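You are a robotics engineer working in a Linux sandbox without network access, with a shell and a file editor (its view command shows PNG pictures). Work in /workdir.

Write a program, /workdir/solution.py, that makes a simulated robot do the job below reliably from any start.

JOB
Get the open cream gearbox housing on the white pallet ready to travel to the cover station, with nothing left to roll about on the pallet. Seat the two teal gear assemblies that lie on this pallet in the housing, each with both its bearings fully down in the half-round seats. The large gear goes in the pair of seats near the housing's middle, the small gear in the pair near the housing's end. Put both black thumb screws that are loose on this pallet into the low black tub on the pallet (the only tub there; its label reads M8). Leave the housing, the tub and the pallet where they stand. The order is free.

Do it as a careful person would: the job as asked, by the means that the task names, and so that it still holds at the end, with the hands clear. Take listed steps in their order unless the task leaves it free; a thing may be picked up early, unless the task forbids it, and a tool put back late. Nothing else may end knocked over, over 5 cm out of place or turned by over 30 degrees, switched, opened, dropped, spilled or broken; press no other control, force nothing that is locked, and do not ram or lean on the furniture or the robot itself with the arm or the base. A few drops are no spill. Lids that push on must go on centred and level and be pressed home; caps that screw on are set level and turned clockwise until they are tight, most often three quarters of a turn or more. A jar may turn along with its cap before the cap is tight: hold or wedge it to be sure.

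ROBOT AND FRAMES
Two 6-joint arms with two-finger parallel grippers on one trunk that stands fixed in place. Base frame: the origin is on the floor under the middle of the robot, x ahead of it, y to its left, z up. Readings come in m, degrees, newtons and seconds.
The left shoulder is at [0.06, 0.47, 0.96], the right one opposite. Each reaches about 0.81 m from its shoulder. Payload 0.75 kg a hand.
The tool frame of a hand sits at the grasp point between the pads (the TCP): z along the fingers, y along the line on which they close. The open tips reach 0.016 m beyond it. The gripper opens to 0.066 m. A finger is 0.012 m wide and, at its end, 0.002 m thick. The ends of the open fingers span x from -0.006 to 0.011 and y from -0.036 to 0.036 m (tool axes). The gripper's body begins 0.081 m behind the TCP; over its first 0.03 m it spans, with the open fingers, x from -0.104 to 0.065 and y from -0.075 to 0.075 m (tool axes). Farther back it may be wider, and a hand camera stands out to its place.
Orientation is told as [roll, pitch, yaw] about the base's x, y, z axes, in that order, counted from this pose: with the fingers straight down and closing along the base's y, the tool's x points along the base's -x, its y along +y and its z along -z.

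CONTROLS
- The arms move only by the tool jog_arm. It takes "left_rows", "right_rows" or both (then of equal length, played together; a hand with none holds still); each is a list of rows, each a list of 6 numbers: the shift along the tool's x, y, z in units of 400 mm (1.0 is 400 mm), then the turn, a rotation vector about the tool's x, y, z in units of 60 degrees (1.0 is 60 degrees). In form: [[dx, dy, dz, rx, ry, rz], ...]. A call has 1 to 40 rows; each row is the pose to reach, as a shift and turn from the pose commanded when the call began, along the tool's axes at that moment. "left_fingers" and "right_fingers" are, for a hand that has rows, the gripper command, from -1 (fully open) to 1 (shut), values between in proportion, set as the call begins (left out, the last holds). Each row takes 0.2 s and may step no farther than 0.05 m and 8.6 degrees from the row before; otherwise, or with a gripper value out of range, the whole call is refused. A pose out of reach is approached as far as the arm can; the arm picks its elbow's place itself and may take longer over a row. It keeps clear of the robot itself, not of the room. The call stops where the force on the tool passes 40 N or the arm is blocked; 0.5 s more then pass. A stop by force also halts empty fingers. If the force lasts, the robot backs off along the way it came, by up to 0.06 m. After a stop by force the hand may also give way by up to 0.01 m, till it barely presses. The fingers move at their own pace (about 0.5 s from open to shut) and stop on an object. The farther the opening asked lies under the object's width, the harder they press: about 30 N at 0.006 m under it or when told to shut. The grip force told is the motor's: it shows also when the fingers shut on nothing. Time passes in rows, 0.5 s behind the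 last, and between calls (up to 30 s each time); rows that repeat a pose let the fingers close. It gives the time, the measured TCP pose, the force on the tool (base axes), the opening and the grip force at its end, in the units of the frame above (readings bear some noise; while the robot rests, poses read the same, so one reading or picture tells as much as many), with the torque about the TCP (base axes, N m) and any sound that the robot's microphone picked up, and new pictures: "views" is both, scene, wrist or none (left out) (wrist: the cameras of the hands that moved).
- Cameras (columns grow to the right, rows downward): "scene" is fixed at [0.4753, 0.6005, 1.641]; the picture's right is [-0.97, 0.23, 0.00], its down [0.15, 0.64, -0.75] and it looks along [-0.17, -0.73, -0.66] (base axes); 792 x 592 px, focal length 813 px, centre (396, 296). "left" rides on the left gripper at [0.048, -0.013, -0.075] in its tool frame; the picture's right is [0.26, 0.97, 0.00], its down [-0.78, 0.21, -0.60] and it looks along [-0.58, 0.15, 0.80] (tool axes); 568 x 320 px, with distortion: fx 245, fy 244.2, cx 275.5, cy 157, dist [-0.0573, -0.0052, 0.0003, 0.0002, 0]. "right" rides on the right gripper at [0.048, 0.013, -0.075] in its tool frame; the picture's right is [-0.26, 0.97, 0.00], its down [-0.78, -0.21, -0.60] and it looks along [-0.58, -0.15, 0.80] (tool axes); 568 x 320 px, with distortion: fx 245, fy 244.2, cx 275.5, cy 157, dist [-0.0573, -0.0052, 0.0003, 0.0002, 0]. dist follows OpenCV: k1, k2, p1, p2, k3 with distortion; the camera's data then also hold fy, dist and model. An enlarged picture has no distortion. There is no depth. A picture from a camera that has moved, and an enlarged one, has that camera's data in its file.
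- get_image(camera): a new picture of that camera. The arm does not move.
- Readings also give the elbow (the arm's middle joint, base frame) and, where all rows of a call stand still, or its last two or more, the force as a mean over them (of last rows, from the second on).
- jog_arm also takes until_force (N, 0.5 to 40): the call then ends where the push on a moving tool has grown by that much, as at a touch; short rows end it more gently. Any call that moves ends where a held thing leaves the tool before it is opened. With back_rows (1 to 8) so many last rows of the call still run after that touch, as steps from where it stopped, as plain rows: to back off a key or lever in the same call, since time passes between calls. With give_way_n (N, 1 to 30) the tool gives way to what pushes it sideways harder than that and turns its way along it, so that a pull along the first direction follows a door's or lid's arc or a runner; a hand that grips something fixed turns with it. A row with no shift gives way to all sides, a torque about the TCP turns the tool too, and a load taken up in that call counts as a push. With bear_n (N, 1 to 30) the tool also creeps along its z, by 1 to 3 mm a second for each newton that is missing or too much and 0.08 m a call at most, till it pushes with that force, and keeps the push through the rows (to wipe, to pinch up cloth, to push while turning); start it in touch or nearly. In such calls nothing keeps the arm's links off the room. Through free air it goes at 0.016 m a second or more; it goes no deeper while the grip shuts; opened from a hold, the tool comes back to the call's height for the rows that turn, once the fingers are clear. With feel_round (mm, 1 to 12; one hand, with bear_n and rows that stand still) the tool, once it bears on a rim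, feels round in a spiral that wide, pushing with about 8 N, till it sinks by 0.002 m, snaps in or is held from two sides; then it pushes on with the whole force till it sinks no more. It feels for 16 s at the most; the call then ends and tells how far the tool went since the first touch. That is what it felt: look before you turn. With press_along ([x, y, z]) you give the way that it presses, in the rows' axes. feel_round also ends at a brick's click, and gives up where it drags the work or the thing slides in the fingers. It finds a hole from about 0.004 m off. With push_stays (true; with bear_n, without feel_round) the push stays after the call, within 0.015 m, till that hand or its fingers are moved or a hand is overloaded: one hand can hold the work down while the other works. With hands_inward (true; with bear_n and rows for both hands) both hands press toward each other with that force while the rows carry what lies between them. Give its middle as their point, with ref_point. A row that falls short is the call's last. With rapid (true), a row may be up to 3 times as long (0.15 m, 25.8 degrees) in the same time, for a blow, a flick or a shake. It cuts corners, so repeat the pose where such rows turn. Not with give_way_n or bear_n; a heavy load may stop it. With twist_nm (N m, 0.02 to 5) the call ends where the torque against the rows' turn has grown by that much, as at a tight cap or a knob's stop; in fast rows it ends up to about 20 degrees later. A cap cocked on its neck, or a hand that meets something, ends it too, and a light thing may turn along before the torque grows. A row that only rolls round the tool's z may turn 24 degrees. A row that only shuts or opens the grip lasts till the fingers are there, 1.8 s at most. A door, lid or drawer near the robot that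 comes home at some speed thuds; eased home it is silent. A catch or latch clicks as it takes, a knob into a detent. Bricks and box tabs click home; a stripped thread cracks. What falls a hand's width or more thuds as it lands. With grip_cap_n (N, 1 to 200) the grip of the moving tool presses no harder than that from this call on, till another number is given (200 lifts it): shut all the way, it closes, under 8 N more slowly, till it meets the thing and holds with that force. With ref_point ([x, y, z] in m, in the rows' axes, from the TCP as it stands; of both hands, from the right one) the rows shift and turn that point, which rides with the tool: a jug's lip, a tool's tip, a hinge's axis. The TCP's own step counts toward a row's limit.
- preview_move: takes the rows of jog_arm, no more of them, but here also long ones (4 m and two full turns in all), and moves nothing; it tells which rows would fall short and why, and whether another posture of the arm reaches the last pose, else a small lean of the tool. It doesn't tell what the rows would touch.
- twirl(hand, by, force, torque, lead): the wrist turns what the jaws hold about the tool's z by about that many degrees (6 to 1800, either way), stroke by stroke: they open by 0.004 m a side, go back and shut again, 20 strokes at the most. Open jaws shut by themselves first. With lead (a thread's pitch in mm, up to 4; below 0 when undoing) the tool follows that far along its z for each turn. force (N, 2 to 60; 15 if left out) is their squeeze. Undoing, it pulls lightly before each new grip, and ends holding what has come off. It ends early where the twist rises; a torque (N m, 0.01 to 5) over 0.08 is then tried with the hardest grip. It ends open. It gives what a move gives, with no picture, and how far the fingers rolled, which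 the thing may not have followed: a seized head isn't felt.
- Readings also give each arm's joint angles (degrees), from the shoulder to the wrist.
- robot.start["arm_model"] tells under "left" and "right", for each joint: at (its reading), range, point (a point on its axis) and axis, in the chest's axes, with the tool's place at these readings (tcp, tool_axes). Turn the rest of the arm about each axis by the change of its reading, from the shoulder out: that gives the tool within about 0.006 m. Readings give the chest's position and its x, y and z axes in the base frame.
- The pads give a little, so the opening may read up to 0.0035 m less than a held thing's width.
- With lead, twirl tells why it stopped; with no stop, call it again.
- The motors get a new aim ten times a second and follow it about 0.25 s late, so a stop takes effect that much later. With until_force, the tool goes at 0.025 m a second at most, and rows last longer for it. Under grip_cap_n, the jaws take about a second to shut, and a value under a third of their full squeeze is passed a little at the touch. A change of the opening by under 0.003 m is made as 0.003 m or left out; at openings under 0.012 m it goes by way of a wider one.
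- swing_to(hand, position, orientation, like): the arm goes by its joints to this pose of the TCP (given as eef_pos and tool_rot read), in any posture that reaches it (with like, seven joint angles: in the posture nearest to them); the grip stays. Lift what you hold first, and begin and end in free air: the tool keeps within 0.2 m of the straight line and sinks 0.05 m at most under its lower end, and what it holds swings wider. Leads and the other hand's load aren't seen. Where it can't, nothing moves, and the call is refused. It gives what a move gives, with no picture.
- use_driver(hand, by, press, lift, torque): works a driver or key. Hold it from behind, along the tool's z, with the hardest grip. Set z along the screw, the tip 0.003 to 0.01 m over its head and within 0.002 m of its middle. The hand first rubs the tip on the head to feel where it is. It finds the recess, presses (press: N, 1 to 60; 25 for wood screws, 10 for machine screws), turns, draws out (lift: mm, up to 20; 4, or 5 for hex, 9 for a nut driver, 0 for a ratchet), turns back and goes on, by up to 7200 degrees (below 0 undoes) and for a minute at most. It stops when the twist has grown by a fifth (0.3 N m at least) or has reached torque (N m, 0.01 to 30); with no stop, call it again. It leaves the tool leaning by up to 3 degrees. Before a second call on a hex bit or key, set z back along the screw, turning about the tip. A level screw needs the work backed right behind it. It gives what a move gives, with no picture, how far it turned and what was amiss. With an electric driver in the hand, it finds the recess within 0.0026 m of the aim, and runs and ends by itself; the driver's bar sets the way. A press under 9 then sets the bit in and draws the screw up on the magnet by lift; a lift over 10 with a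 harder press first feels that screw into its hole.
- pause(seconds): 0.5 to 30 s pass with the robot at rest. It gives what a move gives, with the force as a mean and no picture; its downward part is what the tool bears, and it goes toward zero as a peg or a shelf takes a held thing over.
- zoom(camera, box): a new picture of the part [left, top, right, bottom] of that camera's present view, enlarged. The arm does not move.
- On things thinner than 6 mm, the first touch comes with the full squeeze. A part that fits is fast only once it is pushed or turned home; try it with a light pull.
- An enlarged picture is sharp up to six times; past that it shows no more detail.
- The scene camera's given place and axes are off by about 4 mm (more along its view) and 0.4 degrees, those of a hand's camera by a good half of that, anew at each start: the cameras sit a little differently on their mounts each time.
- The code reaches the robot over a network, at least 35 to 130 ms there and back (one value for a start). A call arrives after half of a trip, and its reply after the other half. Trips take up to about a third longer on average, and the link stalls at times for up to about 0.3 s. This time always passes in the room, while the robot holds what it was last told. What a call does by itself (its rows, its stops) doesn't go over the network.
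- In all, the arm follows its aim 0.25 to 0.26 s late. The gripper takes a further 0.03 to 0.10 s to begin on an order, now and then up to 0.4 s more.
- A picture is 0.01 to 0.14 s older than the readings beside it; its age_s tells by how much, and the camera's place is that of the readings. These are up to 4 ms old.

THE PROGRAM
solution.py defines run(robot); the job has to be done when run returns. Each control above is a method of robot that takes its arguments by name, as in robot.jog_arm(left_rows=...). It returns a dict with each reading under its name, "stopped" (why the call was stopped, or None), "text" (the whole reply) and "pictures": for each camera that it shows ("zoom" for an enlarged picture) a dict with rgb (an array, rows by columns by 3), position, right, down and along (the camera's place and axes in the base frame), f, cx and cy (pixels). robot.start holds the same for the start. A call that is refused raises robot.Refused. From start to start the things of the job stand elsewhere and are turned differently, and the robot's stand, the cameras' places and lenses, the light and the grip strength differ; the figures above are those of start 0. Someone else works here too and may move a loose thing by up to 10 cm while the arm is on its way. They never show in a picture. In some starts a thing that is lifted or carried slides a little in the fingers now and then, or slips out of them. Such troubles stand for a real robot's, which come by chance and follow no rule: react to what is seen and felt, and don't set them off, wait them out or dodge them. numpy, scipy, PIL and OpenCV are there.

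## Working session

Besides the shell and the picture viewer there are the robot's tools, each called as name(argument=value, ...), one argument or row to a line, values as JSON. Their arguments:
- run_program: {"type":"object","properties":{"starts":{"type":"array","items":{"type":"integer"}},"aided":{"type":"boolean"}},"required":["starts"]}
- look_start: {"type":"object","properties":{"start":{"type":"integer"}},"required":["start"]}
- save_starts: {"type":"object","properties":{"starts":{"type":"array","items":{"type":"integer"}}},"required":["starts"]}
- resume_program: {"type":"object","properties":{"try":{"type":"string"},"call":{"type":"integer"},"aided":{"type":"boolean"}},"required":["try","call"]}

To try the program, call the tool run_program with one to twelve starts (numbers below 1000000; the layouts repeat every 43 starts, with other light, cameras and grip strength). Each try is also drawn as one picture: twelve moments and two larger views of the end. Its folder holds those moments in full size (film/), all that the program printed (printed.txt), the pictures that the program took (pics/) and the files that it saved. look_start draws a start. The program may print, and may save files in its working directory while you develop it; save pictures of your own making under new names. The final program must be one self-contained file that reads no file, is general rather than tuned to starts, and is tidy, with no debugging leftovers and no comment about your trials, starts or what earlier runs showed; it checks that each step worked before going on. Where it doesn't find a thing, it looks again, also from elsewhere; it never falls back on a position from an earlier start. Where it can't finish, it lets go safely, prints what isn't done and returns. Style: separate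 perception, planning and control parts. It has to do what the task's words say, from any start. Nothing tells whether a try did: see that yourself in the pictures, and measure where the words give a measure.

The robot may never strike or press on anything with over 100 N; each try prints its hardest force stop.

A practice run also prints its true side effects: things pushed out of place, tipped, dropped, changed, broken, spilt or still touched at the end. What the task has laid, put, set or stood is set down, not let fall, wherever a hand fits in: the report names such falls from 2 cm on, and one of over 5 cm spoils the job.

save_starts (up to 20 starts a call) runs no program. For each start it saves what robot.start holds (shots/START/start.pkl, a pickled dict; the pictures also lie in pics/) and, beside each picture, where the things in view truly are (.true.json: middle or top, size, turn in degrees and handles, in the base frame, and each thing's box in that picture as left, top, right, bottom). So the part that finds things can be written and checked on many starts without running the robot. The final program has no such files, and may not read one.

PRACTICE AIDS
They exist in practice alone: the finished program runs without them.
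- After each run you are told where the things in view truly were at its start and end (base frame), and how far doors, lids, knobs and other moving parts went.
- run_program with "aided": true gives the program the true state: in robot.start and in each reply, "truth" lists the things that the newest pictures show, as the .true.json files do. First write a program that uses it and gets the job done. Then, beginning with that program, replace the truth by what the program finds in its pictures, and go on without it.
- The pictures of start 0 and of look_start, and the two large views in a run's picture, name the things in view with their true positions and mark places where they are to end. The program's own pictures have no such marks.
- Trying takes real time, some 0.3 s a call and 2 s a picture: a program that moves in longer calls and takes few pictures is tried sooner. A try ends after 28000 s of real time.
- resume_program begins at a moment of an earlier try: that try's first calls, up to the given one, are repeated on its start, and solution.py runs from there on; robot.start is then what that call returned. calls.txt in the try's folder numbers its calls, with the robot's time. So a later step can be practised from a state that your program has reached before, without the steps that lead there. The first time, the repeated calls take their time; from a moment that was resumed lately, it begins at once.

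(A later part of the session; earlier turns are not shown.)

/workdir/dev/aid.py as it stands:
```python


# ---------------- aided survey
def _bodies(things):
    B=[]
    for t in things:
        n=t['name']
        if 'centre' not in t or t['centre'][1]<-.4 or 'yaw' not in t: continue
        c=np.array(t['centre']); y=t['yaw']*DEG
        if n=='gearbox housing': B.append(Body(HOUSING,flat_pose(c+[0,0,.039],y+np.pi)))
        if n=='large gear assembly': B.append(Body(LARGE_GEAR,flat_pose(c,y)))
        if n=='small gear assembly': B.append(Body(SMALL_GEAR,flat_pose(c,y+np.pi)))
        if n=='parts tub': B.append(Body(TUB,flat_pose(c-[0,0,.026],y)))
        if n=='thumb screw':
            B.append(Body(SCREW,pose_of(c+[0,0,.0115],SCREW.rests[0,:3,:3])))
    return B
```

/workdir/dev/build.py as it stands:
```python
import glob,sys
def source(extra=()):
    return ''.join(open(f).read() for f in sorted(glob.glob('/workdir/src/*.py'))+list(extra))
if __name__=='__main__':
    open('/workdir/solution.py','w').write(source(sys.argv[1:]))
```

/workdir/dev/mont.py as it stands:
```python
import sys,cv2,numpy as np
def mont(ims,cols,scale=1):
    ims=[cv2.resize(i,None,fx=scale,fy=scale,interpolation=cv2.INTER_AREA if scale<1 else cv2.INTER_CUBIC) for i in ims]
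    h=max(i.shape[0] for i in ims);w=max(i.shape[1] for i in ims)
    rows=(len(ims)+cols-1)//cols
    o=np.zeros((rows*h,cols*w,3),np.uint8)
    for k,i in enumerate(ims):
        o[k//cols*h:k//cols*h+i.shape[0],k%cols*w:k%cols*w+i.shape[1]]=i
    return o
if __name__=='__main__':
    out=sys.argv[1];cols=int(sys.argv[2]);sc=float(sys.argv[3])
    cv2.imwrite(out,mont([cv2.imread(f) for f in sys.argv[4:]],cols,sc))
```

run_program(
  starts=[48,51,59,63,70,53],
)

```text
start 48: the program ran to its end; ended at 268 s after 129 calls; force stops 0; side effects: none; picture: runs/026_start48/film.png
truly, at the start (base frame, m): small gear assembly middle [0.423, 0.128, 0.944], turned 180.0 degrees; near housing's input seat top [0.395, -0.093, 0.974], turned 180.0 degrees; large gear assembly middle [0.573, 0.103, 0.966], turned 180.0 degrees; near housing's output seat top [0.395, -0.027, 0.974], turned 180.0 degrees; thumb screw middle [0.346, 0.111, 0.937], turned 106.0 degrees; parts tub middle [0.554, -0.107, 0.946], turned 57.0 degrees; thumb screw middle [0.291, -0.117, 0.937], turned -108.0 degrees; gearbox housing middle [0.395, -0.04, 0.959], turned 180.0 degrees; input shaft middle [0.427, 0.128, 0.944], turned to -0.0 degrees (shut 0.0, open 360.0); track roller middle [0.31, 0.154, 0.88], turned to 0.0 degrees (shut 0.0, open 360.0); track roller middle [0.31, -0.164, 0.88], turned to 0.0 degrees (shut 0.0, open 360.0); track roller middle [0.31, 0.2, 0.88], turned to 0.0 degrees (shut 0.0, open 360.0); track roller middle [0.31, -0.21, 0.88], turned to 0.0 degrees (shut 0.0, open 360.0); track roller middle [0.31, 0.245, 0.88], turned to 0.0 degrees (shut 0.0, open 360.0); track roller middle [0.31, -0.255, 0.88], turned to 0.0 degrees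 (shut 0.0, open 360.0); workpiece pallet middle [0.473, -0.007, 0.907], turned 180.0 degrees
truly, at the end (base frame, m): small gear assembly middle [0.394, -0.091, 0.998], turned 180.0 degrees; near housing's input seat top [0.394, -0.09, 0.974], turned 180.0 degrees; large gear assembly middle [0.394, -0.024, 0.998], turned 180.0 degrees; near housing's output seat top [0.394, -0.024, 0.974], turned 180.0 degrees; thumb screw middle [0.346, 0.114, 0.937], turned 106.0 degrees; parts tub middle [0.554, -0.104, 0.946], turned 57.0 degrees; thumb screw middle [0.291, -0.114, 0.937], turned -108.0 degrees; gearbox cover middle [0.414, -0.718, 1.029], turned -180.0 degrees; track roller middle [0.31, -0.574, 0.88], turned to -0.0 degrees (shut 0.0, open 360.0); track roller middle [0.31, -0.528, 0.88], turned to 0.0 degrees (shut 0.0, open 360.0); track roller middle [0.31, -0.483, 0.88], turned to 0.0 degrees (shut 0.0, open 360.0); gearbox housing middle [0.414, -0.718, 0.959], turned 180.0 degrees; track roller middle [0.31, -0.437, 0.88], turned to 0.0 degrees (shut 0.0, open 360.0); track roller middle [0.31, -0.392, 0.88], turned to 0.0 degrees (shut 0.0, open 360.0); track roller middle [0.31, -0.346, 0.88], turned to 0.0 degrees (shut 0.0, open 360.0); workpiece pallet middle [0.473, -0.728, 0.907], turned 180.0 degrees
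truly, parts that move: input shaft turns from 0 (shut) to 360 (open) degrees: -0 at the start, -20.2 to 41.5 on the way, 41.5 at the end; track roller turns from 0 (shut) to 360 (open) degrees: 0 at the start, -1.3 to 14.8 on the way, 10.5 at the end; track roller turns from 0 (shut) to 360 (open) degrees: 0 at the start, 0 to 0 on the way, 0 at the end; track roller turns from 0 (shut) to 360 (open) degrees: 0 at the start, 0 to 0 on the way, 0 at the end; track roller turns from 0 (shut) to 360 (open) degrees: 0 at the start, 0 to 0 on the way, 0 at the end; track roller turns from 0 (shut) to 360 (open) degrees: 0 at the start, 0 to 0 on the way, 0 at the end; track roller turns from 0 (shut) to 360 (open) degrees: 0 at the start, 0 to 0 on the way, 0 at the end; track roller turns from 0 (shut) to 360 (open) degrees: 0 at the start, 0 to 0 on the way, 0 at the end
Setback: the small gear has slipped out of the fingers.
Not done: a thumb screw is not in the tub; a thumb screw is not in the tub.

start 51: the program ran to its end; ended at 285 s after 136 calls; force stops 0; side effects: none; picture: runs/026_start51/film.png
truly, at the start (base frame, m): small gear assembly middle [0.423, 0.127, 0.944], turned 180.0 degrees; near housing's input seat top [0.395, -0.093, 0.974], turned 180.0 degrees; large gear assembly middle [0.573, 0.102, 0.966], turned 180.0 degrees; near housing's output seat top [0.395, -0.027, 0.974], turned 180.0 degrees; thumb screw middle [0.315, 0.095, 0.937], turned 60.0 degrees; parts tub middle [0.575, -0.102, 0.946], turned -19.0 degrees; thumb screw middle [0.297, -0.099, 0.937], turned 138.0 degrees; gearbox housing middle [0.395, -0.041, 0.959], turned 180.0 degrees; input shaft middle [0.427, 0.127, 0.944], turned to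 -0.0 degrees (shut 0.0, open 360.0); track roller middle [0.31, -0.165, 0.88], turned to 0.0 degrees (shut 0.0, open 360.0); track roller middle [0.31, 0.154, 0.88], turned to 0.0 degrees (shut 0.0, open 360.0); track roller middle [0.31, -0.21, 0.88], turned to 0.0 degrees (shut 0.0, open 360.0); track roller middle [0.31, 0.199, 0.88], turned to 0.0 degrees (shut 0.0, open 360.0); track roller middle [0.31, -0.256, 0.88], turned to 0.0 degrees (shut 0.0, open 360.0); track roller middle [0.31, 0.245, 0.88], turned to 0.0 degrees (shut 0.0, open 360.0); track roller middle [0.31, -0.301, 0.88], turned to 0.0 degrees (shut 0.0, open 360.0)
truly, at the end (base frame, m): small gear assembly middle [0.396, -0.095, 0.998], turned -180.0 degrees; near housing's input seat top [0.395, -0.095, 0.974], turned -180.0 degrees; large gear assembly middle [0.396, -0.029, 0.998], turned -180.0 degrees; near housing's output seat top [0.395, -0.029, 0.974], turned -180.0 degrees; thumb screw middle [0.315, 0.093, 0.937], turned 60.0 degrees; parts tub middle [0.575, -0.104, 0.946], turned -19.0 degrees; thumb screw middle [0.297, -0.101, 0.937], turned 138.0 degrees; gearbox cover middle [0.414, -0.719, 1.029], turned 180.0 degrees; track roller middle [0.31, -0.574, 0.88], turned to -0.0 degrees (shut 0.0, open 360.0); track roller middle [0.31, -0.529, 0.88], turned to 0.0 degrees (shut 0.0, open 360.0); track roller middle [0.31, -0.483, 0.88], turned to 0.0 degrees (shut 0.0, open 360.0); gearbox housing middle [0.414, -0.719, 0.959], turned 180.0 degrees; track roller middle [0.31, -0.438, 0.88], turned to 0.0 degrees (shut 0.0, open 360.0); track roller middle [0.31, -0.392, 0.88], turned to 0.0 degrees (shut 0.0, open 360.0); track roller middle [0.31, -0.347, 0.88], turned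 to 0.0 degrees (shut 0.0, open 360.0); workpiece pallet middle [0.473, -0.728, 0.907], turned 180.0 degrees
truly, parts that move: input shaft turns from 0 (shut) to 360 (open) degrees: -0 at the start, -9.5 to 49.5 on the way, 49.5 at the end; track roller turns from 0 (shut) to 360 (open) degrees: 0 at the start, 0 to 0 on the way, 0 at the end; track roller turns from 0 (shut) to 360 (open) degrees: 0 at the start, -5.6 to 0 on the way, -5.6 at the end; track roller turns from 0 (shut) to 360 (open) degrees: 0 at the start, 0 to 0 on the way, 0 at the end; track roller turns from 0 (shut) to 360 (open) degrees: 0 at the start, 0 to 0 on the way, 0 at the end; track roller turns from 0 (shut) to 360 (open) degrees: 0 at the start, 0 to 0 on the way, 0 at the end; track roller turns from 0 (shut) to 360 (open) degrees: 0 at the start, 0 to 0 on the way, 0 at the end; track roller turns from 0 (shut) to 360 (open) degrees: 0 at the start, 0 to 0 on the way, 0 at the end
Setback: the large gear has slipped out of the fingers.
Not done: a thumb screw is not in the tub; a thumb screw is not in the tub.

start 59: the program ran to its end; ended at 235 s after 119 calls; force stops 0; side effects: none; picture: runs/026_start59/film.png
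truly, at the start (base frame, m): small gear assembly middle [0.423, 0.127, 0.944], turned 180.0 degrees; near housing's input seat top [0.395, -0.093, 0.974], turned 180.0 degrees; large gear assembly middle [0.573, 0.102, 0.966], turned 180.0 degrees; near housing's output seat top [0.395, -0.027, 0.974], turned 180.0 degrees; thumb screw middle [0.322, 0.127, 0.937], turned -15.0 degrees; parts tub middle [0.562, -0.025, 0.946], turned -82.0 degrees; thumb screw middle [0.293, -0.122, 0.937], turned -111.0 degrees; gearbox housing middle [0.395, -0.041, 0.959], turned 180.0 degrees; track roller middle [0.31, -0.165, 0.88], turned to 0.0 degrees (shut 0.0, open 360.0); input shaft middle [0.427, 0.127, 0.944], turned to -0.0 degrees (shut 0.0, open 360.0); track roller middle [0.31, -0.21, 0.88], turned to 0.0 degrees (shut 0.0, open 360.0); track roller middle [0.31, 0.154, 0.88], turned to 0.0 degrees (shut 0.0, open 360.0); track roller middle [0.31, 0.199, 0.88], turned to 0.0 degrees (shut 0.0, open 360.0); track roller middle [0.31, -0.256, 0.88], turned to 0.0 degrees (shut 0.0, open 360.0); track roller middle [0.31, 0.245, 0.88], turned to 0.0 degrees (shut 0.0, open 360.0); workpiece pallet middle [0.473, -0.008, 0.907], turned 180.0 degrees
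truly, at the end (base frame, m): small gear assembly middle [0.392, -0.093, 0.998], turned 180.0 degrees; near housing's input seat top [0.392, -0.093, 0.974], turned 180.0 degrees; large gear assembly middle [0.393, -0.027, 0.998], turned 180.0 degrees; near housing's output seat top [0.392, -0.027, 0.974], turned 180.0 degrees; thumb screw middle [0.322, 0.127, 0.937], turned -15.0 degrees; parts tub middle [0.562, -0.025, 0.946], turned -82.0 degrees; thumb screw middle [0.293, -0.122, 0.937], turned -111.0 degrees; gearbox cover middle [0.414, -0.719, 1.029], turned 180.0 degrees; track roller middle [0.31, -0.574, 0.88], turned to -0.0 degrees (shut 0.0, open 360.0); track roller middle [0.31, -0.529, 0.88], turned to 0.0 degrees (shut 0.0, open 360.0); track roller middle [0.31, -0.483, 0.88], turned to 0.0 degrees (shut 0.0, open 360.0); gearbox housing middle [0.414, -0.719, 0.959], turned 180.0 degrees; track roller middle [0.31, -0.438, 0.88], turned to 0.0 degrees (shut 0.0, open 360.0); track roller middle [0.31, -0.392, 0.88], turned to 0.0 degrees (shut 0.0, open 360.0); track roller middle [0.31, -0.347, 0.88], turned to 0.0 degrees (shut 0.0, open 360.0); workpiece pallet middle [0.473, -0.728, 0.907], turned 180.0 degrees
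truly, parts that move: track roller turns from 0 (shut) to 360 (open) degrees: 0 at the start, 0 to 0 on the way, 0 at the end; input shaft turns from 0 (shut) to 360 (open) degrees: -0 at the start, -0 to 47.2 on the way, 47.2 at the end; track roller turns from 0 (shut) to 360 (open) degrees: 0 at the start, 0 to 0 on the way, 0 at the end; track roller turns from 0 (shut) to 360 (open) degrees: 0 at the start, -1 to 0.6 on the way, -1 at the end; track roller turns from 0 (shut) to 360 (open) degrees: 0 at the start, 0 to 0 on the way, 0 at the end; track roller turns from 0 (shut) to 360 (open) degrees: 0 at the start, 0 to 0 on the way, 0 at the end; track roller turns from 0 (shut) to 360 (open) degrees: 0 at the start, 0 to 0 on the way, 0 at the end; track roller turns from 0 (shut) to 360 (open) degrees: 0 at the start, 0 to 0 on the way, 0 at the end
Setback: the large gear has slipped out of the fingers.
Not done: a thumb screw is not in the tub; a thumb screw is not in the tub.

start 63: the program ran to its end; ended at 277 s after 132 calls; force stops 0; side effects: none; picture: runs/026_start63/film.png
truly, at the start (base frame, m): small gear assembly middle [0.473, 0.178, 0.944], turned 180.0 degrees; near housing's input seat top [0.445, -0.043, 0.974], turned 180.0 degrees; large gear assembly middle [0.623, 0.153, 0.966], turned 180.0 degrees; near housing's output seat top [0.445, 0.023, 0.974], turned 180.0 degrees; thumb screw middle [0.349, 0.042, 0.937], turned 146.0 degrees; parts tub middle [0.626, -0.008, 0.946], turned 127.0 degrees; thumb screw middle [0.353, -0.041, 0.937], turned -55.0 degrees; gearbox housing middle [0.445, 0.01, 0.959], turned 180.0 degrees; track roller middle [0.36, -0.114, 0.88], turned to 0.0 degrees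 (shut 0.0, open 360.0); track roller middle [0.36, -0.16, 0.88], turned to 0.0 degrees (shut 0.0, open 360.0); track roller middle [0.36, 0.204, 0.88], turned to 0.0 degrees (shut 0.0, open 360.0); input shaft middle [0.477, 0.178, 0.944], turned to -0.0 degrees (shut 0.0, open 360.0); track roller middle [0.36, -0.205, 0.88], turned to 0.0 degrees (shut 0.0, open 360.0); track roller middle [0.36, 0.25, 0.88], turned to 0.0 degrees (shut 0.0, open 360.0); track roller middle [0.36, -0.251, 0.88], turned to 0.0 degrees (shut 0.0, open 360.0); track roller middle [0.36, 0.295, 0.88], turned to 0.0 degrees (shut 0.0, open 360.0)
truly, at the end (base frame, m): small gear assembly middle [0.441, -0.047, 0.998], turned -179.0 degrees; near housing's input seat top [0.441, -0.047, 0.974], turned -179.0 degrees; large gear assembly middle [0.44, 0.019, 0.998], turned -179.0 degrees; thumb screw middle [0.349, 0.04, 0.937], turned 146.0 degrees; parts tub middle [0.626, -0.01, 0.946], turned 127.0 degrees; thumb screw middle [0.353, -0.043, 0.937], turned -55.0 degrees; gearbox cover middle [0.464, -0.668, 1.029], turned -180.0 degrees; track roller middle [0.36, -0.524, 0.88], turned to -0.0 degrees (shut 0.0, open 360.0); track roller middle [0.36, -0.478, 0.88], turned to 0.0 degrees (shut 0.0, open 360.0); gearbox housing middle [0.464, -0.668, 0.959], turned 180.0 degrees; track roller middle [0.36, -0.433, 0.88], turned to 0.0 degrees (shut 0.0, open 360.0); track roller middle [0.36, -0.387, 0.88], turned to 0.0 degrees (shut 0.0, open 360.0); track roller middle [0.36, -0.342, 0.88], turned to 0.0 degrees (shut 0.0, open 360.0); workpiece pallet middle [0.523, -0.678, 0.907], turned 180.0 degrees; track roller middle [0.36, -0.296, 0.88], turned to 0.0 degrees (shut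 0.0, open 360.0); track roller middle [0.36, 0.295, 0.88], turned to 0.0 degrees (shut 0.0, open 360.0)
truly, parts that move: track roller turns from 0 (shut) to 360 (open) degrees: 0 at the start, 0 to 0 on the way, 0 at the end; track roller turns from 0 (shut) to 360 (open) degrees: 0 at the start, 0 to 0 on the way, 0 at the end; track roller turns from 0 (shut) to 360 (open) degrees: 0 at the start, -9 to 0 on the way, -9 at the end; input shaft turns from 0 (shut) to 360 (open) degrees: -0 at the start, -20 to 34.8 on the way, 34.8 at the end; track roller turns from 0 (shut) to 360 (open) degrees: 0 at the start, 0 to 0 on the way, 0 at the end; track roller turns from 0 (shut) to 360 (open) degrees: 0 at the start, 0 to 0 on the way, 0 at the end; track roller turns from 0 (shut) to 360 (open) degrees: 0 at the start, 0 to 0 on the way, 0 at the end; track roller turns from 0 (shut) to 360 (open) degrees: 0 at the start, 0 to 0 on the way, 0 at the end
Setback: the small gear has slipped out of the fingers.
Setback: the large gear is not where it was.
Not done: a thumb screw is not in the tub; a thumb screw is not in the tub.

start 70: the program ran to its end; ended at 194 s after 108 calls; force stops 0; side effects: none; picture: runs/026_start70/film.png
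truly, at the start (base frame, m): small gear assembly middle [0.423, 0.127, 0.944], turned 180.0 degrees; near housing's input seat top [0.395, -0.093, 0.974], turned 180.0 degrees; large gear assembly middle [0.573, 0.102, 0.966], turned 180.0 degrees; near housing's output seat top [0.395, -0.027, 0.974], turned 180.0 degrees; thumb screw middle [0.302, 0.028, 0.937], turned -40.0 degrees; parts tub middle [0.574, -0.114, 0.946], turned 72.0 degrees; thumb screw middle [0.295, -0.141, 0.937], turned 132.0 degrees; gearbox housing middle [0.395, -0.041, 0.959], turned 180.0 degrees; track roller middle [0.31, -0.165, 0.88], turned to 0.0 degrees (shut 0.0, open 360.0); track roller middle [0.31, -0.21, 0.88], turned to 0.0 degrees (shut 0.0, open 360.0); track roller middle [0.31, -0.256, 0.88], turned to 0.0 degrees (shut 0.0, open 360.0); track roller middle [0.31, -0.301, 0.88], turned to 0.0 degrees (shut 0.0, open 360.0); workpiece pallet middle [0.473, -0.008, 0.907], turned 180.0 degrees; track roller middle [0.31, 0.245, 0.88], turned to 0.0 degrees (shut 0.0, open 360.0); input shaft middle [0.427, 0.127, 0.944], turned to -0.0 degrees (shut 0.0, open 360.0); track roller middle [0.31, -0.347, 0.88], turned to 0.0 degrees (shut 0.0, open 360.0)
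truly, at the end (base frame, m): small gear assembly middle [0.398, -0.092, 0.998], turned -180.0 degrees; near housing's input seat top [0.396, -0.092, 0.974], turned -180.0 degrees; large gear assembly middle [0.397, -0.026, 0.998], turned -180.0 degrees; near housing's output seat top [0.396, -0.026, 0.974], turned -180.0 degrees; thumb screw middle [0.302, 0.028, 0.937], turned -40.0 degrees; parts tub middle [0.574, -0.114, 0.946], turned 72.0 degrees; thumb screw middle [0.295, -0.141, 0.937], turned 132.0 degrees; gearbox cover middle [0.414, -0.719, 1.029], turned 180.0 degrees; track roller middle [0.31, -0.574, 0.88], turned to -0.0 degrees (shut 0.0, open 360.0); track roller middle [0.31, -0.529, 0.88], turned to 0.0 degrees (shut 0.0, open 360.0); track roller middle [0.31, -0.483, 0.88], turned to 0.0 degrees (shut 0.0, open 360.0); gearbox housing middle [0.414, -0.719, 0.959], turned 180.0 degrees; track roller middle [0.31, -0.438, 0.88], turned to 0.0 degrees (shut 0.0, open 360.0); track roller middle [0.31, -0.392, 0.88], turned to 0.0 degrees (shut 0.0, open 360.0); track roller middle [0.31, -0.347, 0.88], turned to 0.0 degrees (shut 0.0, open 360.0); workpiece pallet middle [0.473, -0.728, 0.907], turned 180.0 degrees
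truly, parts that move: track roller turns from 0 (shut) to 360 (open) degrees: 0 at the start, 0 to 0 on the way, 0 at the end; track roller turns from 0 (shut) to 360 (open) degrees: 0 at the start, 0 to 0 on the way, 0 at the end; track roller turns from 0 (shut) to 360 (open) degrees: 0 at the start, 0 to 0 on the way, 0 at the end; track roller turns from 0 (shut) to 360 (open) degrees: 0 at the start, 0 to 0 on the way, 0 at the end; track roller turns from 0 (shut) to 360 (open) degrees: 0 at the start, 0 to 0 on the way, 0 at the end; input shaft turns from 0 (shut) to 360 (open) degrees: -0 at the start, -2.4 to 68 on the way, 68 at the end; track roller turns from 0 (shut) to 360 (open) degrees: 0 at the start, 0 to 0 on the way, 0 at the end; track roller turns from 0 (shut) to 360 (open) degrees: 0 at the start, -0.6 to 2.9 on the way, 2.2 at the end
Setback: the large gear has slipped out of the fingers.
Not done: a thumb screw is not in the tub; a thumb screw is not in the tub.

start 53: the program ran to its end; ended at 245 s after 126 calls; force stops 0; side effects: none; picture: runs/026_start53/film.png
truly, at the start (base frame, m): small gear assembly middle [0.423, 0.127, 0.944], turned 180.0 degrees; near housing's input seat top [0.396, -0.04, 0.974], turned 1.0 degrees; large gear assembly middle [0.573, 0.102, 0.966], turned 180.0 degrees; near housing's output seat top [0.397, -0.106, 0.974], turned 1.0 degrees; thumb screw middle [0.328, 0.12, 0.937], turned -98.0 degrees; parts tub middle [0.577, -0.087, 0.946], turned 36.0 degrees; thumb screw middle [0.301, -0.049, 0.937], turned 28.0 degrees; gearbox housing middle [0.397, -0.093, 0.959], turned 1.0 degrees; input shaft middle [0.427, 0.127, 0.944], turned to -0.0 degrees (shut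 0.0, open 360.0); track roller middle [0.31, -0.165, 0.88], turned to 0.0 degrees (shut 0.0, open 360.0); track roller middle [0.31, 0.154, 0.88], turned to 0.0 degrees (shut 0.0, open 360.0); track roller middle [0.31, -0.21, 0.88], turned to 0.0 degrees (shut 0.0, open 360.0); track roller middle [0.31, 0.199, 0.88], turned to 0.0 degrees (shut 0.0, open 360.0); track roller middle [0.31, -0.256, 0.88], turned to 0.0 degrees (shut 0.0, open 360.0); track roller middle [0.31, 0.245, 0.88], turned to 0.0 degrees (shut 0.0, open 360.0); track roller middle [0.31, -0.301, 0.88], turned to 0.0 degrees (shut 0.0, open 360.0)
truly, at the end (base frame, m): small gear assembly middle [0.392, -0.037, 0.998], turned -179.0 degrees; near housing's input seat top [0.391, -0.037, 0.974], turned 1.0 degrees; large gear assembly middle [0.392, -0.103, 0.998], turned -179.0 degrees; thumb screw middle [0.328, 0.123, 0.937], turned -98.0 degrees; parts tub middle [0.577, -0.084, 0.946], turned 36.0 degrees; thumb screw middle [0.301, -0.046, 0.937], turned 28.0 degrees; gearbox cover middle [0.414, -0.719, 1.029], turned 180.0 degrees; track roller middle [0.31, -0.574, 0.88], turned to -0.0 degrees (shut 0.0, open 360.0); track roller middle [0.31, -0.529, 0.88], turned to 0.0 degrees (shut 0.0, open 360.0); gearbox housing middle [0.414, -0.719, 0.959], turned 180.0 degrees; track roller middle [0.31, -0.483, 0.88], turned to 0.0 degrees (shut 0.0, open 360.0); track roller middle [0.31, -0.438, 0.88], turned to 0.0 degrees (shut 0.0, open 360.0); track roller middle [0.31, -0.392, 0.88], turned to 0.0 degrees (shut 0.0, open 360.0); workpiece pallet middle [0.473, -0.728, 0.907], turned 180.0 degrees; track roller middle [0.31, -0.347, 0.88], turned to 0.0 degrees (shut 0.0, open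 360.0); track roller middle [0.31, -0.301, 0.88], turned to 0.0 degrees (shut 0.0, open 360.0)
truly, parts that move: input shaft turns from 0 (shut) to 360 (open) degrees: -0 at the start, -1.2 to 7.2 on the way, 5.8 at the end; track roller turns from 0 (shut) to 360 (open) degrees: 0 at the start, 0 to 0 on the way, 0 at the end; track roller turns from 0 (shut) to 360 (open) degrees: 0 at the start, -0.2 to 13.7 on the way, 13.5 at the end; track roller turns from 0 (shut) to 360 (open) degrees: 0 at the start, 0 to 0 on the way, 0 at the end; track roller turns from 0 (shut) to 360 (open) degrees: 0 at the start, 0 to 0 on the way, 0 at the end; track roller turns from 0 (shut) to 360 (open) degrees: 0 at the start, 0 to 0 on the way, 0 at the end; track roller turns from 0 (shut) to 360 (open) degrees: 0 at the start, 0 to 0 on the way, 0 at the end; track roller turns from 0 (shut) to 360 (open) degrees: 0 at the start, 0 to 0 on the way, 0 at the end
Setback: the small gear has slipped out of the fingers.
Not done: a thumb screw is not in the tub; a thumb screw is not in the tub.
```

```bash
cd /workdir
for d in runs/026_*; do echo "== $d"; grep '^DROP\|^find .* gear.* True\|^transfers\|^!!\|^== take' $d/log.txt | awk '/^DROP/{f=1} f' | cut -c1-130 | head -7; done
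```

```text
== runs/026_start48
DROP small gear share 0.62 [ 426.2   37.4 1050.6]
!! Setback: the small gear has slipped out of the fingers.
find small gear fallen True 0.78/275 0.76/269 0.73/254 [ 419.9   38.7 1017.4] 13.6s
transfers [('large gear', 'left', 3.6), ('small gear', 'right', 2.9)]
== take small gear right t91
transfers [('large gear', 'left', 1.6)]
== take large gear left t171
== runs/026_start51
DROP large gear share 0.32 [ 543.3  110.7 1085. ]
!! Setback: the large gear has slipped out of the fingers.
find large gear  True 0.67/243 0.53/194 0.23/80 [546.1 108.7 966.1] 1.2s
transfers [('large gear', 'left', 5.6)]
== take large gear left t212
transfers []
!! Not done: a thumb screw is not in the tub; a thumb screw is not in the tub.
== runs/026_start53
DROP small gear share 0.54 [ 421.6   66.7 1028.8]
!! Setback: the small gear has slipped out of the fingers.
find small gear  True 0.88/268 0.75/231 0.50/20 [419.5  66.8 944. ] 1.2s
transfers [('small gear', 'left', 5.4)]
== take small gear left t177
transfers []
!! Not done: a thumb screw is not in the tub; a thumb screw is not in the tub.
== runs/026_start59
DROP large gear share 0.20 [ 548.7  107.3 1068.8]
!! Setback: the large gear has slipped out of the fingers.
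find large gear  True 0.65/229 0.59/207 0.28/75 [549.2 102.8 965.9] 1.9s
transfers [('large gear', 'left', 5.6)]
== take large gear left t164
transfers []
!! Not done: a thumb screw is not in the tub; a thumb screw is not in the tub.
== runs/026_start63
DROP small gear share 0.33 [ 474.6  154.4 1036.9]
!! Setback: the small gear has slipped out of the fingers.
find large gear fallen True 0.68/233 0.63/216 0.61/210 [618.  150.8 965.4] 6.9s
find small gear  True 0.85/272 0.74/225 0.37/111 [473.8 130.1 943.9] 1.2s
transfers [('large gear', 'left', 8.0), ('small gear', 'left', 7.9)]
== take small gear left t97
transfers [('large gear', 'left', 1.5)]
== runs/026_start70
DROP large gear share 0.22 [ 553.1  113.1 1073.9]
!! Setback: the large gear has slipped out of the fingers.
find large gear  True 0.78/266 0.71/242 0.38/143 [555.3 109.8 966.1] 1.7s
transfers [('large gear', 'left', 5.6)]
== take large gear left t126
transfers []
!! Not done: a thumb screw is not in the tub; a thumb screw is not in the tub.
```

```bash
cd /workdir && grep -v '^  mv\|^  settled\|^  confirm\|^  bear\|^  rest' runs/026_start63/log.txt | awk '/^DROP/{f=1} f' | cut -c1-200 | awk '/^== put small/{s=1} /^scene/{s=0} !s' | head -32
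```

```text
DROP small gear share 0.33 [ 474.6  154.4 1036.9]
!! Setback: the small gear has slipped out of the fingers.
find large gear  False 0.39/143 0.34/127 0.29/82  1.2s
find large gear fallen True 0.68/233 0.63/216 0.61/210 [618.  150.8 965.4] 6.9s
find small gear  False 0.40/28 0.37/52 0.33/40  1.5s
find small gear fallen False 0.44/52 0.00/0 0.41/124  7.9s
scene 7 t69 housi 0.97/541 [-0.  -0.4 -0.4] | tub 0.91/189 [-0.3 -0.1  1.1] | -large 0.20/80 [ 2.9 -0.1  0.2] | thumb 0.96/70 [-0.1  0.3 -0.1] | thumb 0.91/70 [ 0.  -0.1 -0.1] missing ['small gear']
look 8 t97 housi 0.95/445 [ 2.3  3.4 -2.7] | tub 0.96/160 [ 1.2  3.9 -1.4] | -large 0.31/29 [ 2.2  5.8 -6.5]  off [ 6.3 -4.4 -1.9  0.  -2.4  0.2]  0.4s
find small gear  True 0.85/272 0.74/225 0.37/111 [473.8 130.1 943.9] 1.2s
transfers [('large gear', 'left', 8.0), ('small gear', 'left', 7.9)]
== take small gear left t97
look 9 t108 housi 0.95/248 [ 1.4 -0.6  0.8] | tub 1.00/25 [-0.3  0.4 -0.4] | small 0.79/52 [-0.3 -0.3 -0.4]  off [ 2.5 -2.3 -3.5  0.1 -1.9  1. ]  0.5s
look 10 t112 housi 0.98/52 [-0.7 -0.1  0.5] | -large 0.32/45 [ 1.3  1.3 -0.2] | small 0.83/253 [-2.2  0.4 -0.4]  off [ 4.4 -1.6 -4.4  0.6 -2.   1.1]  0.6s
look 11 t115 housi 0.92/49 [-0.1  0.5  0.4] | -large 0.31/24 [ 0.9  3.6 -2.9] | small 0.87/215 [ 0.1  0.6 -0.1]  off [ 4.  -1.5 -4.5  0.7 -2.2  1. ]  0.7s
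look 12 t119 housi 0.89/39 [ 0.2 -0.4  0.2] | small 0.87/183 [ 0.1 -0.7 -0.2]  off [ 3.4 -1.1 -4.5  0.7 -2.3  0.9]  0.3s
look 13 t121 *small 0.80/185 [-0.   1.2 -0.4] | housi 0.89/39 [ 0.1 -0.   0.2]  off [ 3.4 -1.1 -4.5  0.7 -2.3  0.9]  0.3s
look 14 t124 *small 0.91/189 [-0.2 -0.2 -0.1] | housi 0.93/53 [ 0.1 -0.2  0.1] | -large 0.50/18 [-0.7 -1.1 -0.1]  off [ 3.7 -1.3 -4.6  0.7 -2.2  1. ]  0.6s
scene 21 t173 housi 0.95/477 [-3.4 -0.8 -0.4] | tub 0.88/182 [-0.3 -1.   0.7] | thumb 0.96/70 [ 0.5  0.1 -0.1] | thumb 0.96/74 [-1.7 -0.2 -0.3] | large 0.67/228 [ 0.5  0.2 -0.1] | small 0.82/219 [-0.9
transfers [('large gear', 'left', 1.5)]
== take large gear left t173
look 22 t184 housi 0.95/360 [ 0.1  2.1 -0.7] | tub 0.96/162 [ 0.8  1.2 -1.2] | -large 0.33/71 [ 1.3  0.6 -0. ] | small 0.64/191 [-0.9 -0.4  0.1]  off [ 3.  -2.7 -0.4 -0.1 -1.6  1. ]  0.6s
look 23 t188 -large 0.25/85 [ 1.5  5.6 -3.2]  off [ 4.  -0.9 -2.8  0.7 -1.3  1.2]  0.2s
find large gear  False 0.38/122 0.35/104 0.34/102  1.4s
find large gear fallen True 0.72/244 0.46/159 0.37/92 [621.2 147.9 966.2] 5.7s
!! Setback: the large gear is not where it was.
scene 24 t207 housi 0.95/471 [-0.2  0.  -0.2] | tub 0.91/189 [-0.5 -0.6  0.6] | thumb 0.96/70 [ 0.1 -0.  -0.1] | thumb 0.94/72 [-0.1 -0.1 -0.1] | small 0.80/216 [ 0.2  0.3 -0.2] | large 0.70/235 [-0.6
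transfers [('large gear', 'left', 5.6)]
== take large gear left t207
look 25 t217 housi 0.95/275 [-0.1  0.3 -0.1] | tub 0.94/147 [ 0.8  1.8 -0.8] | thumb 0.96/26 [-0.2 -0.9  0.5] | small 0.78/135 [-0.8 -0.9  0.2] | large 0.69/128 [ 1.1 -0.8  0.6]  off [ 2.  -2.5  1.  -
look 26 t222 large 0.68/241 [-0.5  0.5 -1.6]  off [ 3.3 -0.5  0.6 -0.1 -1.9  1. ]  0.2s
look 27 t225 large 0.70/206 [-0.1  0.3 -0.4]  off [ 2.8 -0.8  0.9 -0.1 -1.9  1. ]  0.2s
look 28 t229 large 0.71/182 [-0.   0.5 -0.2]  off [ 2.4 -0.9  1.  -0.1 -1.8  0.9]  0.2s
```

```bash
cd /workdir && python dev/mont.py /tmp/m.png 3 0.62 runs/026_start63/v00.jpg runs/026_start63/v07.jpg runs/026_start63/v21.jpg runs/026_start63/v08.jpg runs/026_start63/v22.jpg runs/026_start63/v26.jpg
```

```text
(no output)
```

View /tmp/m.png

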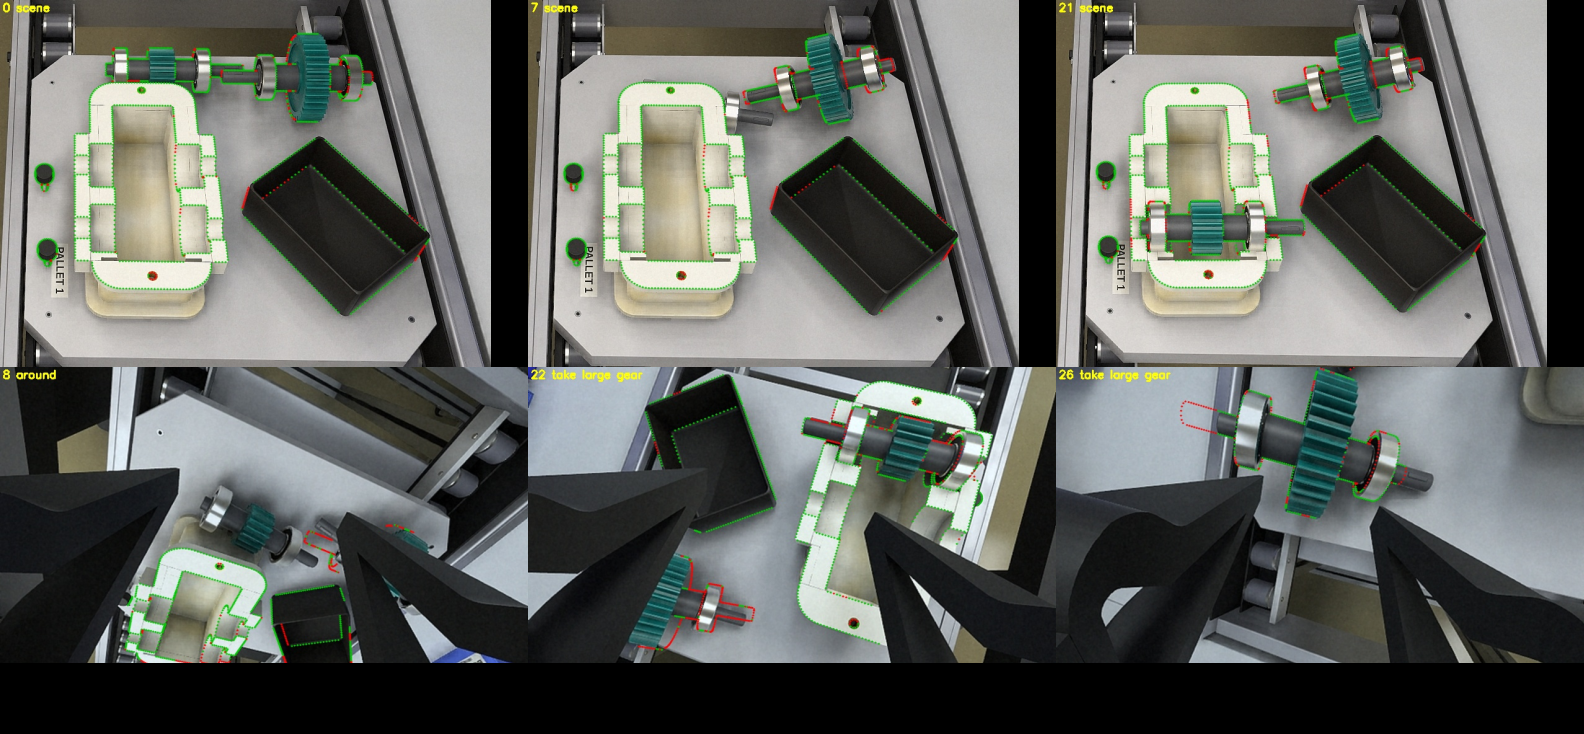

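```bash
cd /workdir && python dev/build.py dev/log.py dev/aid.py && python -c "import solution" && echo ok
```

```text
ok
```

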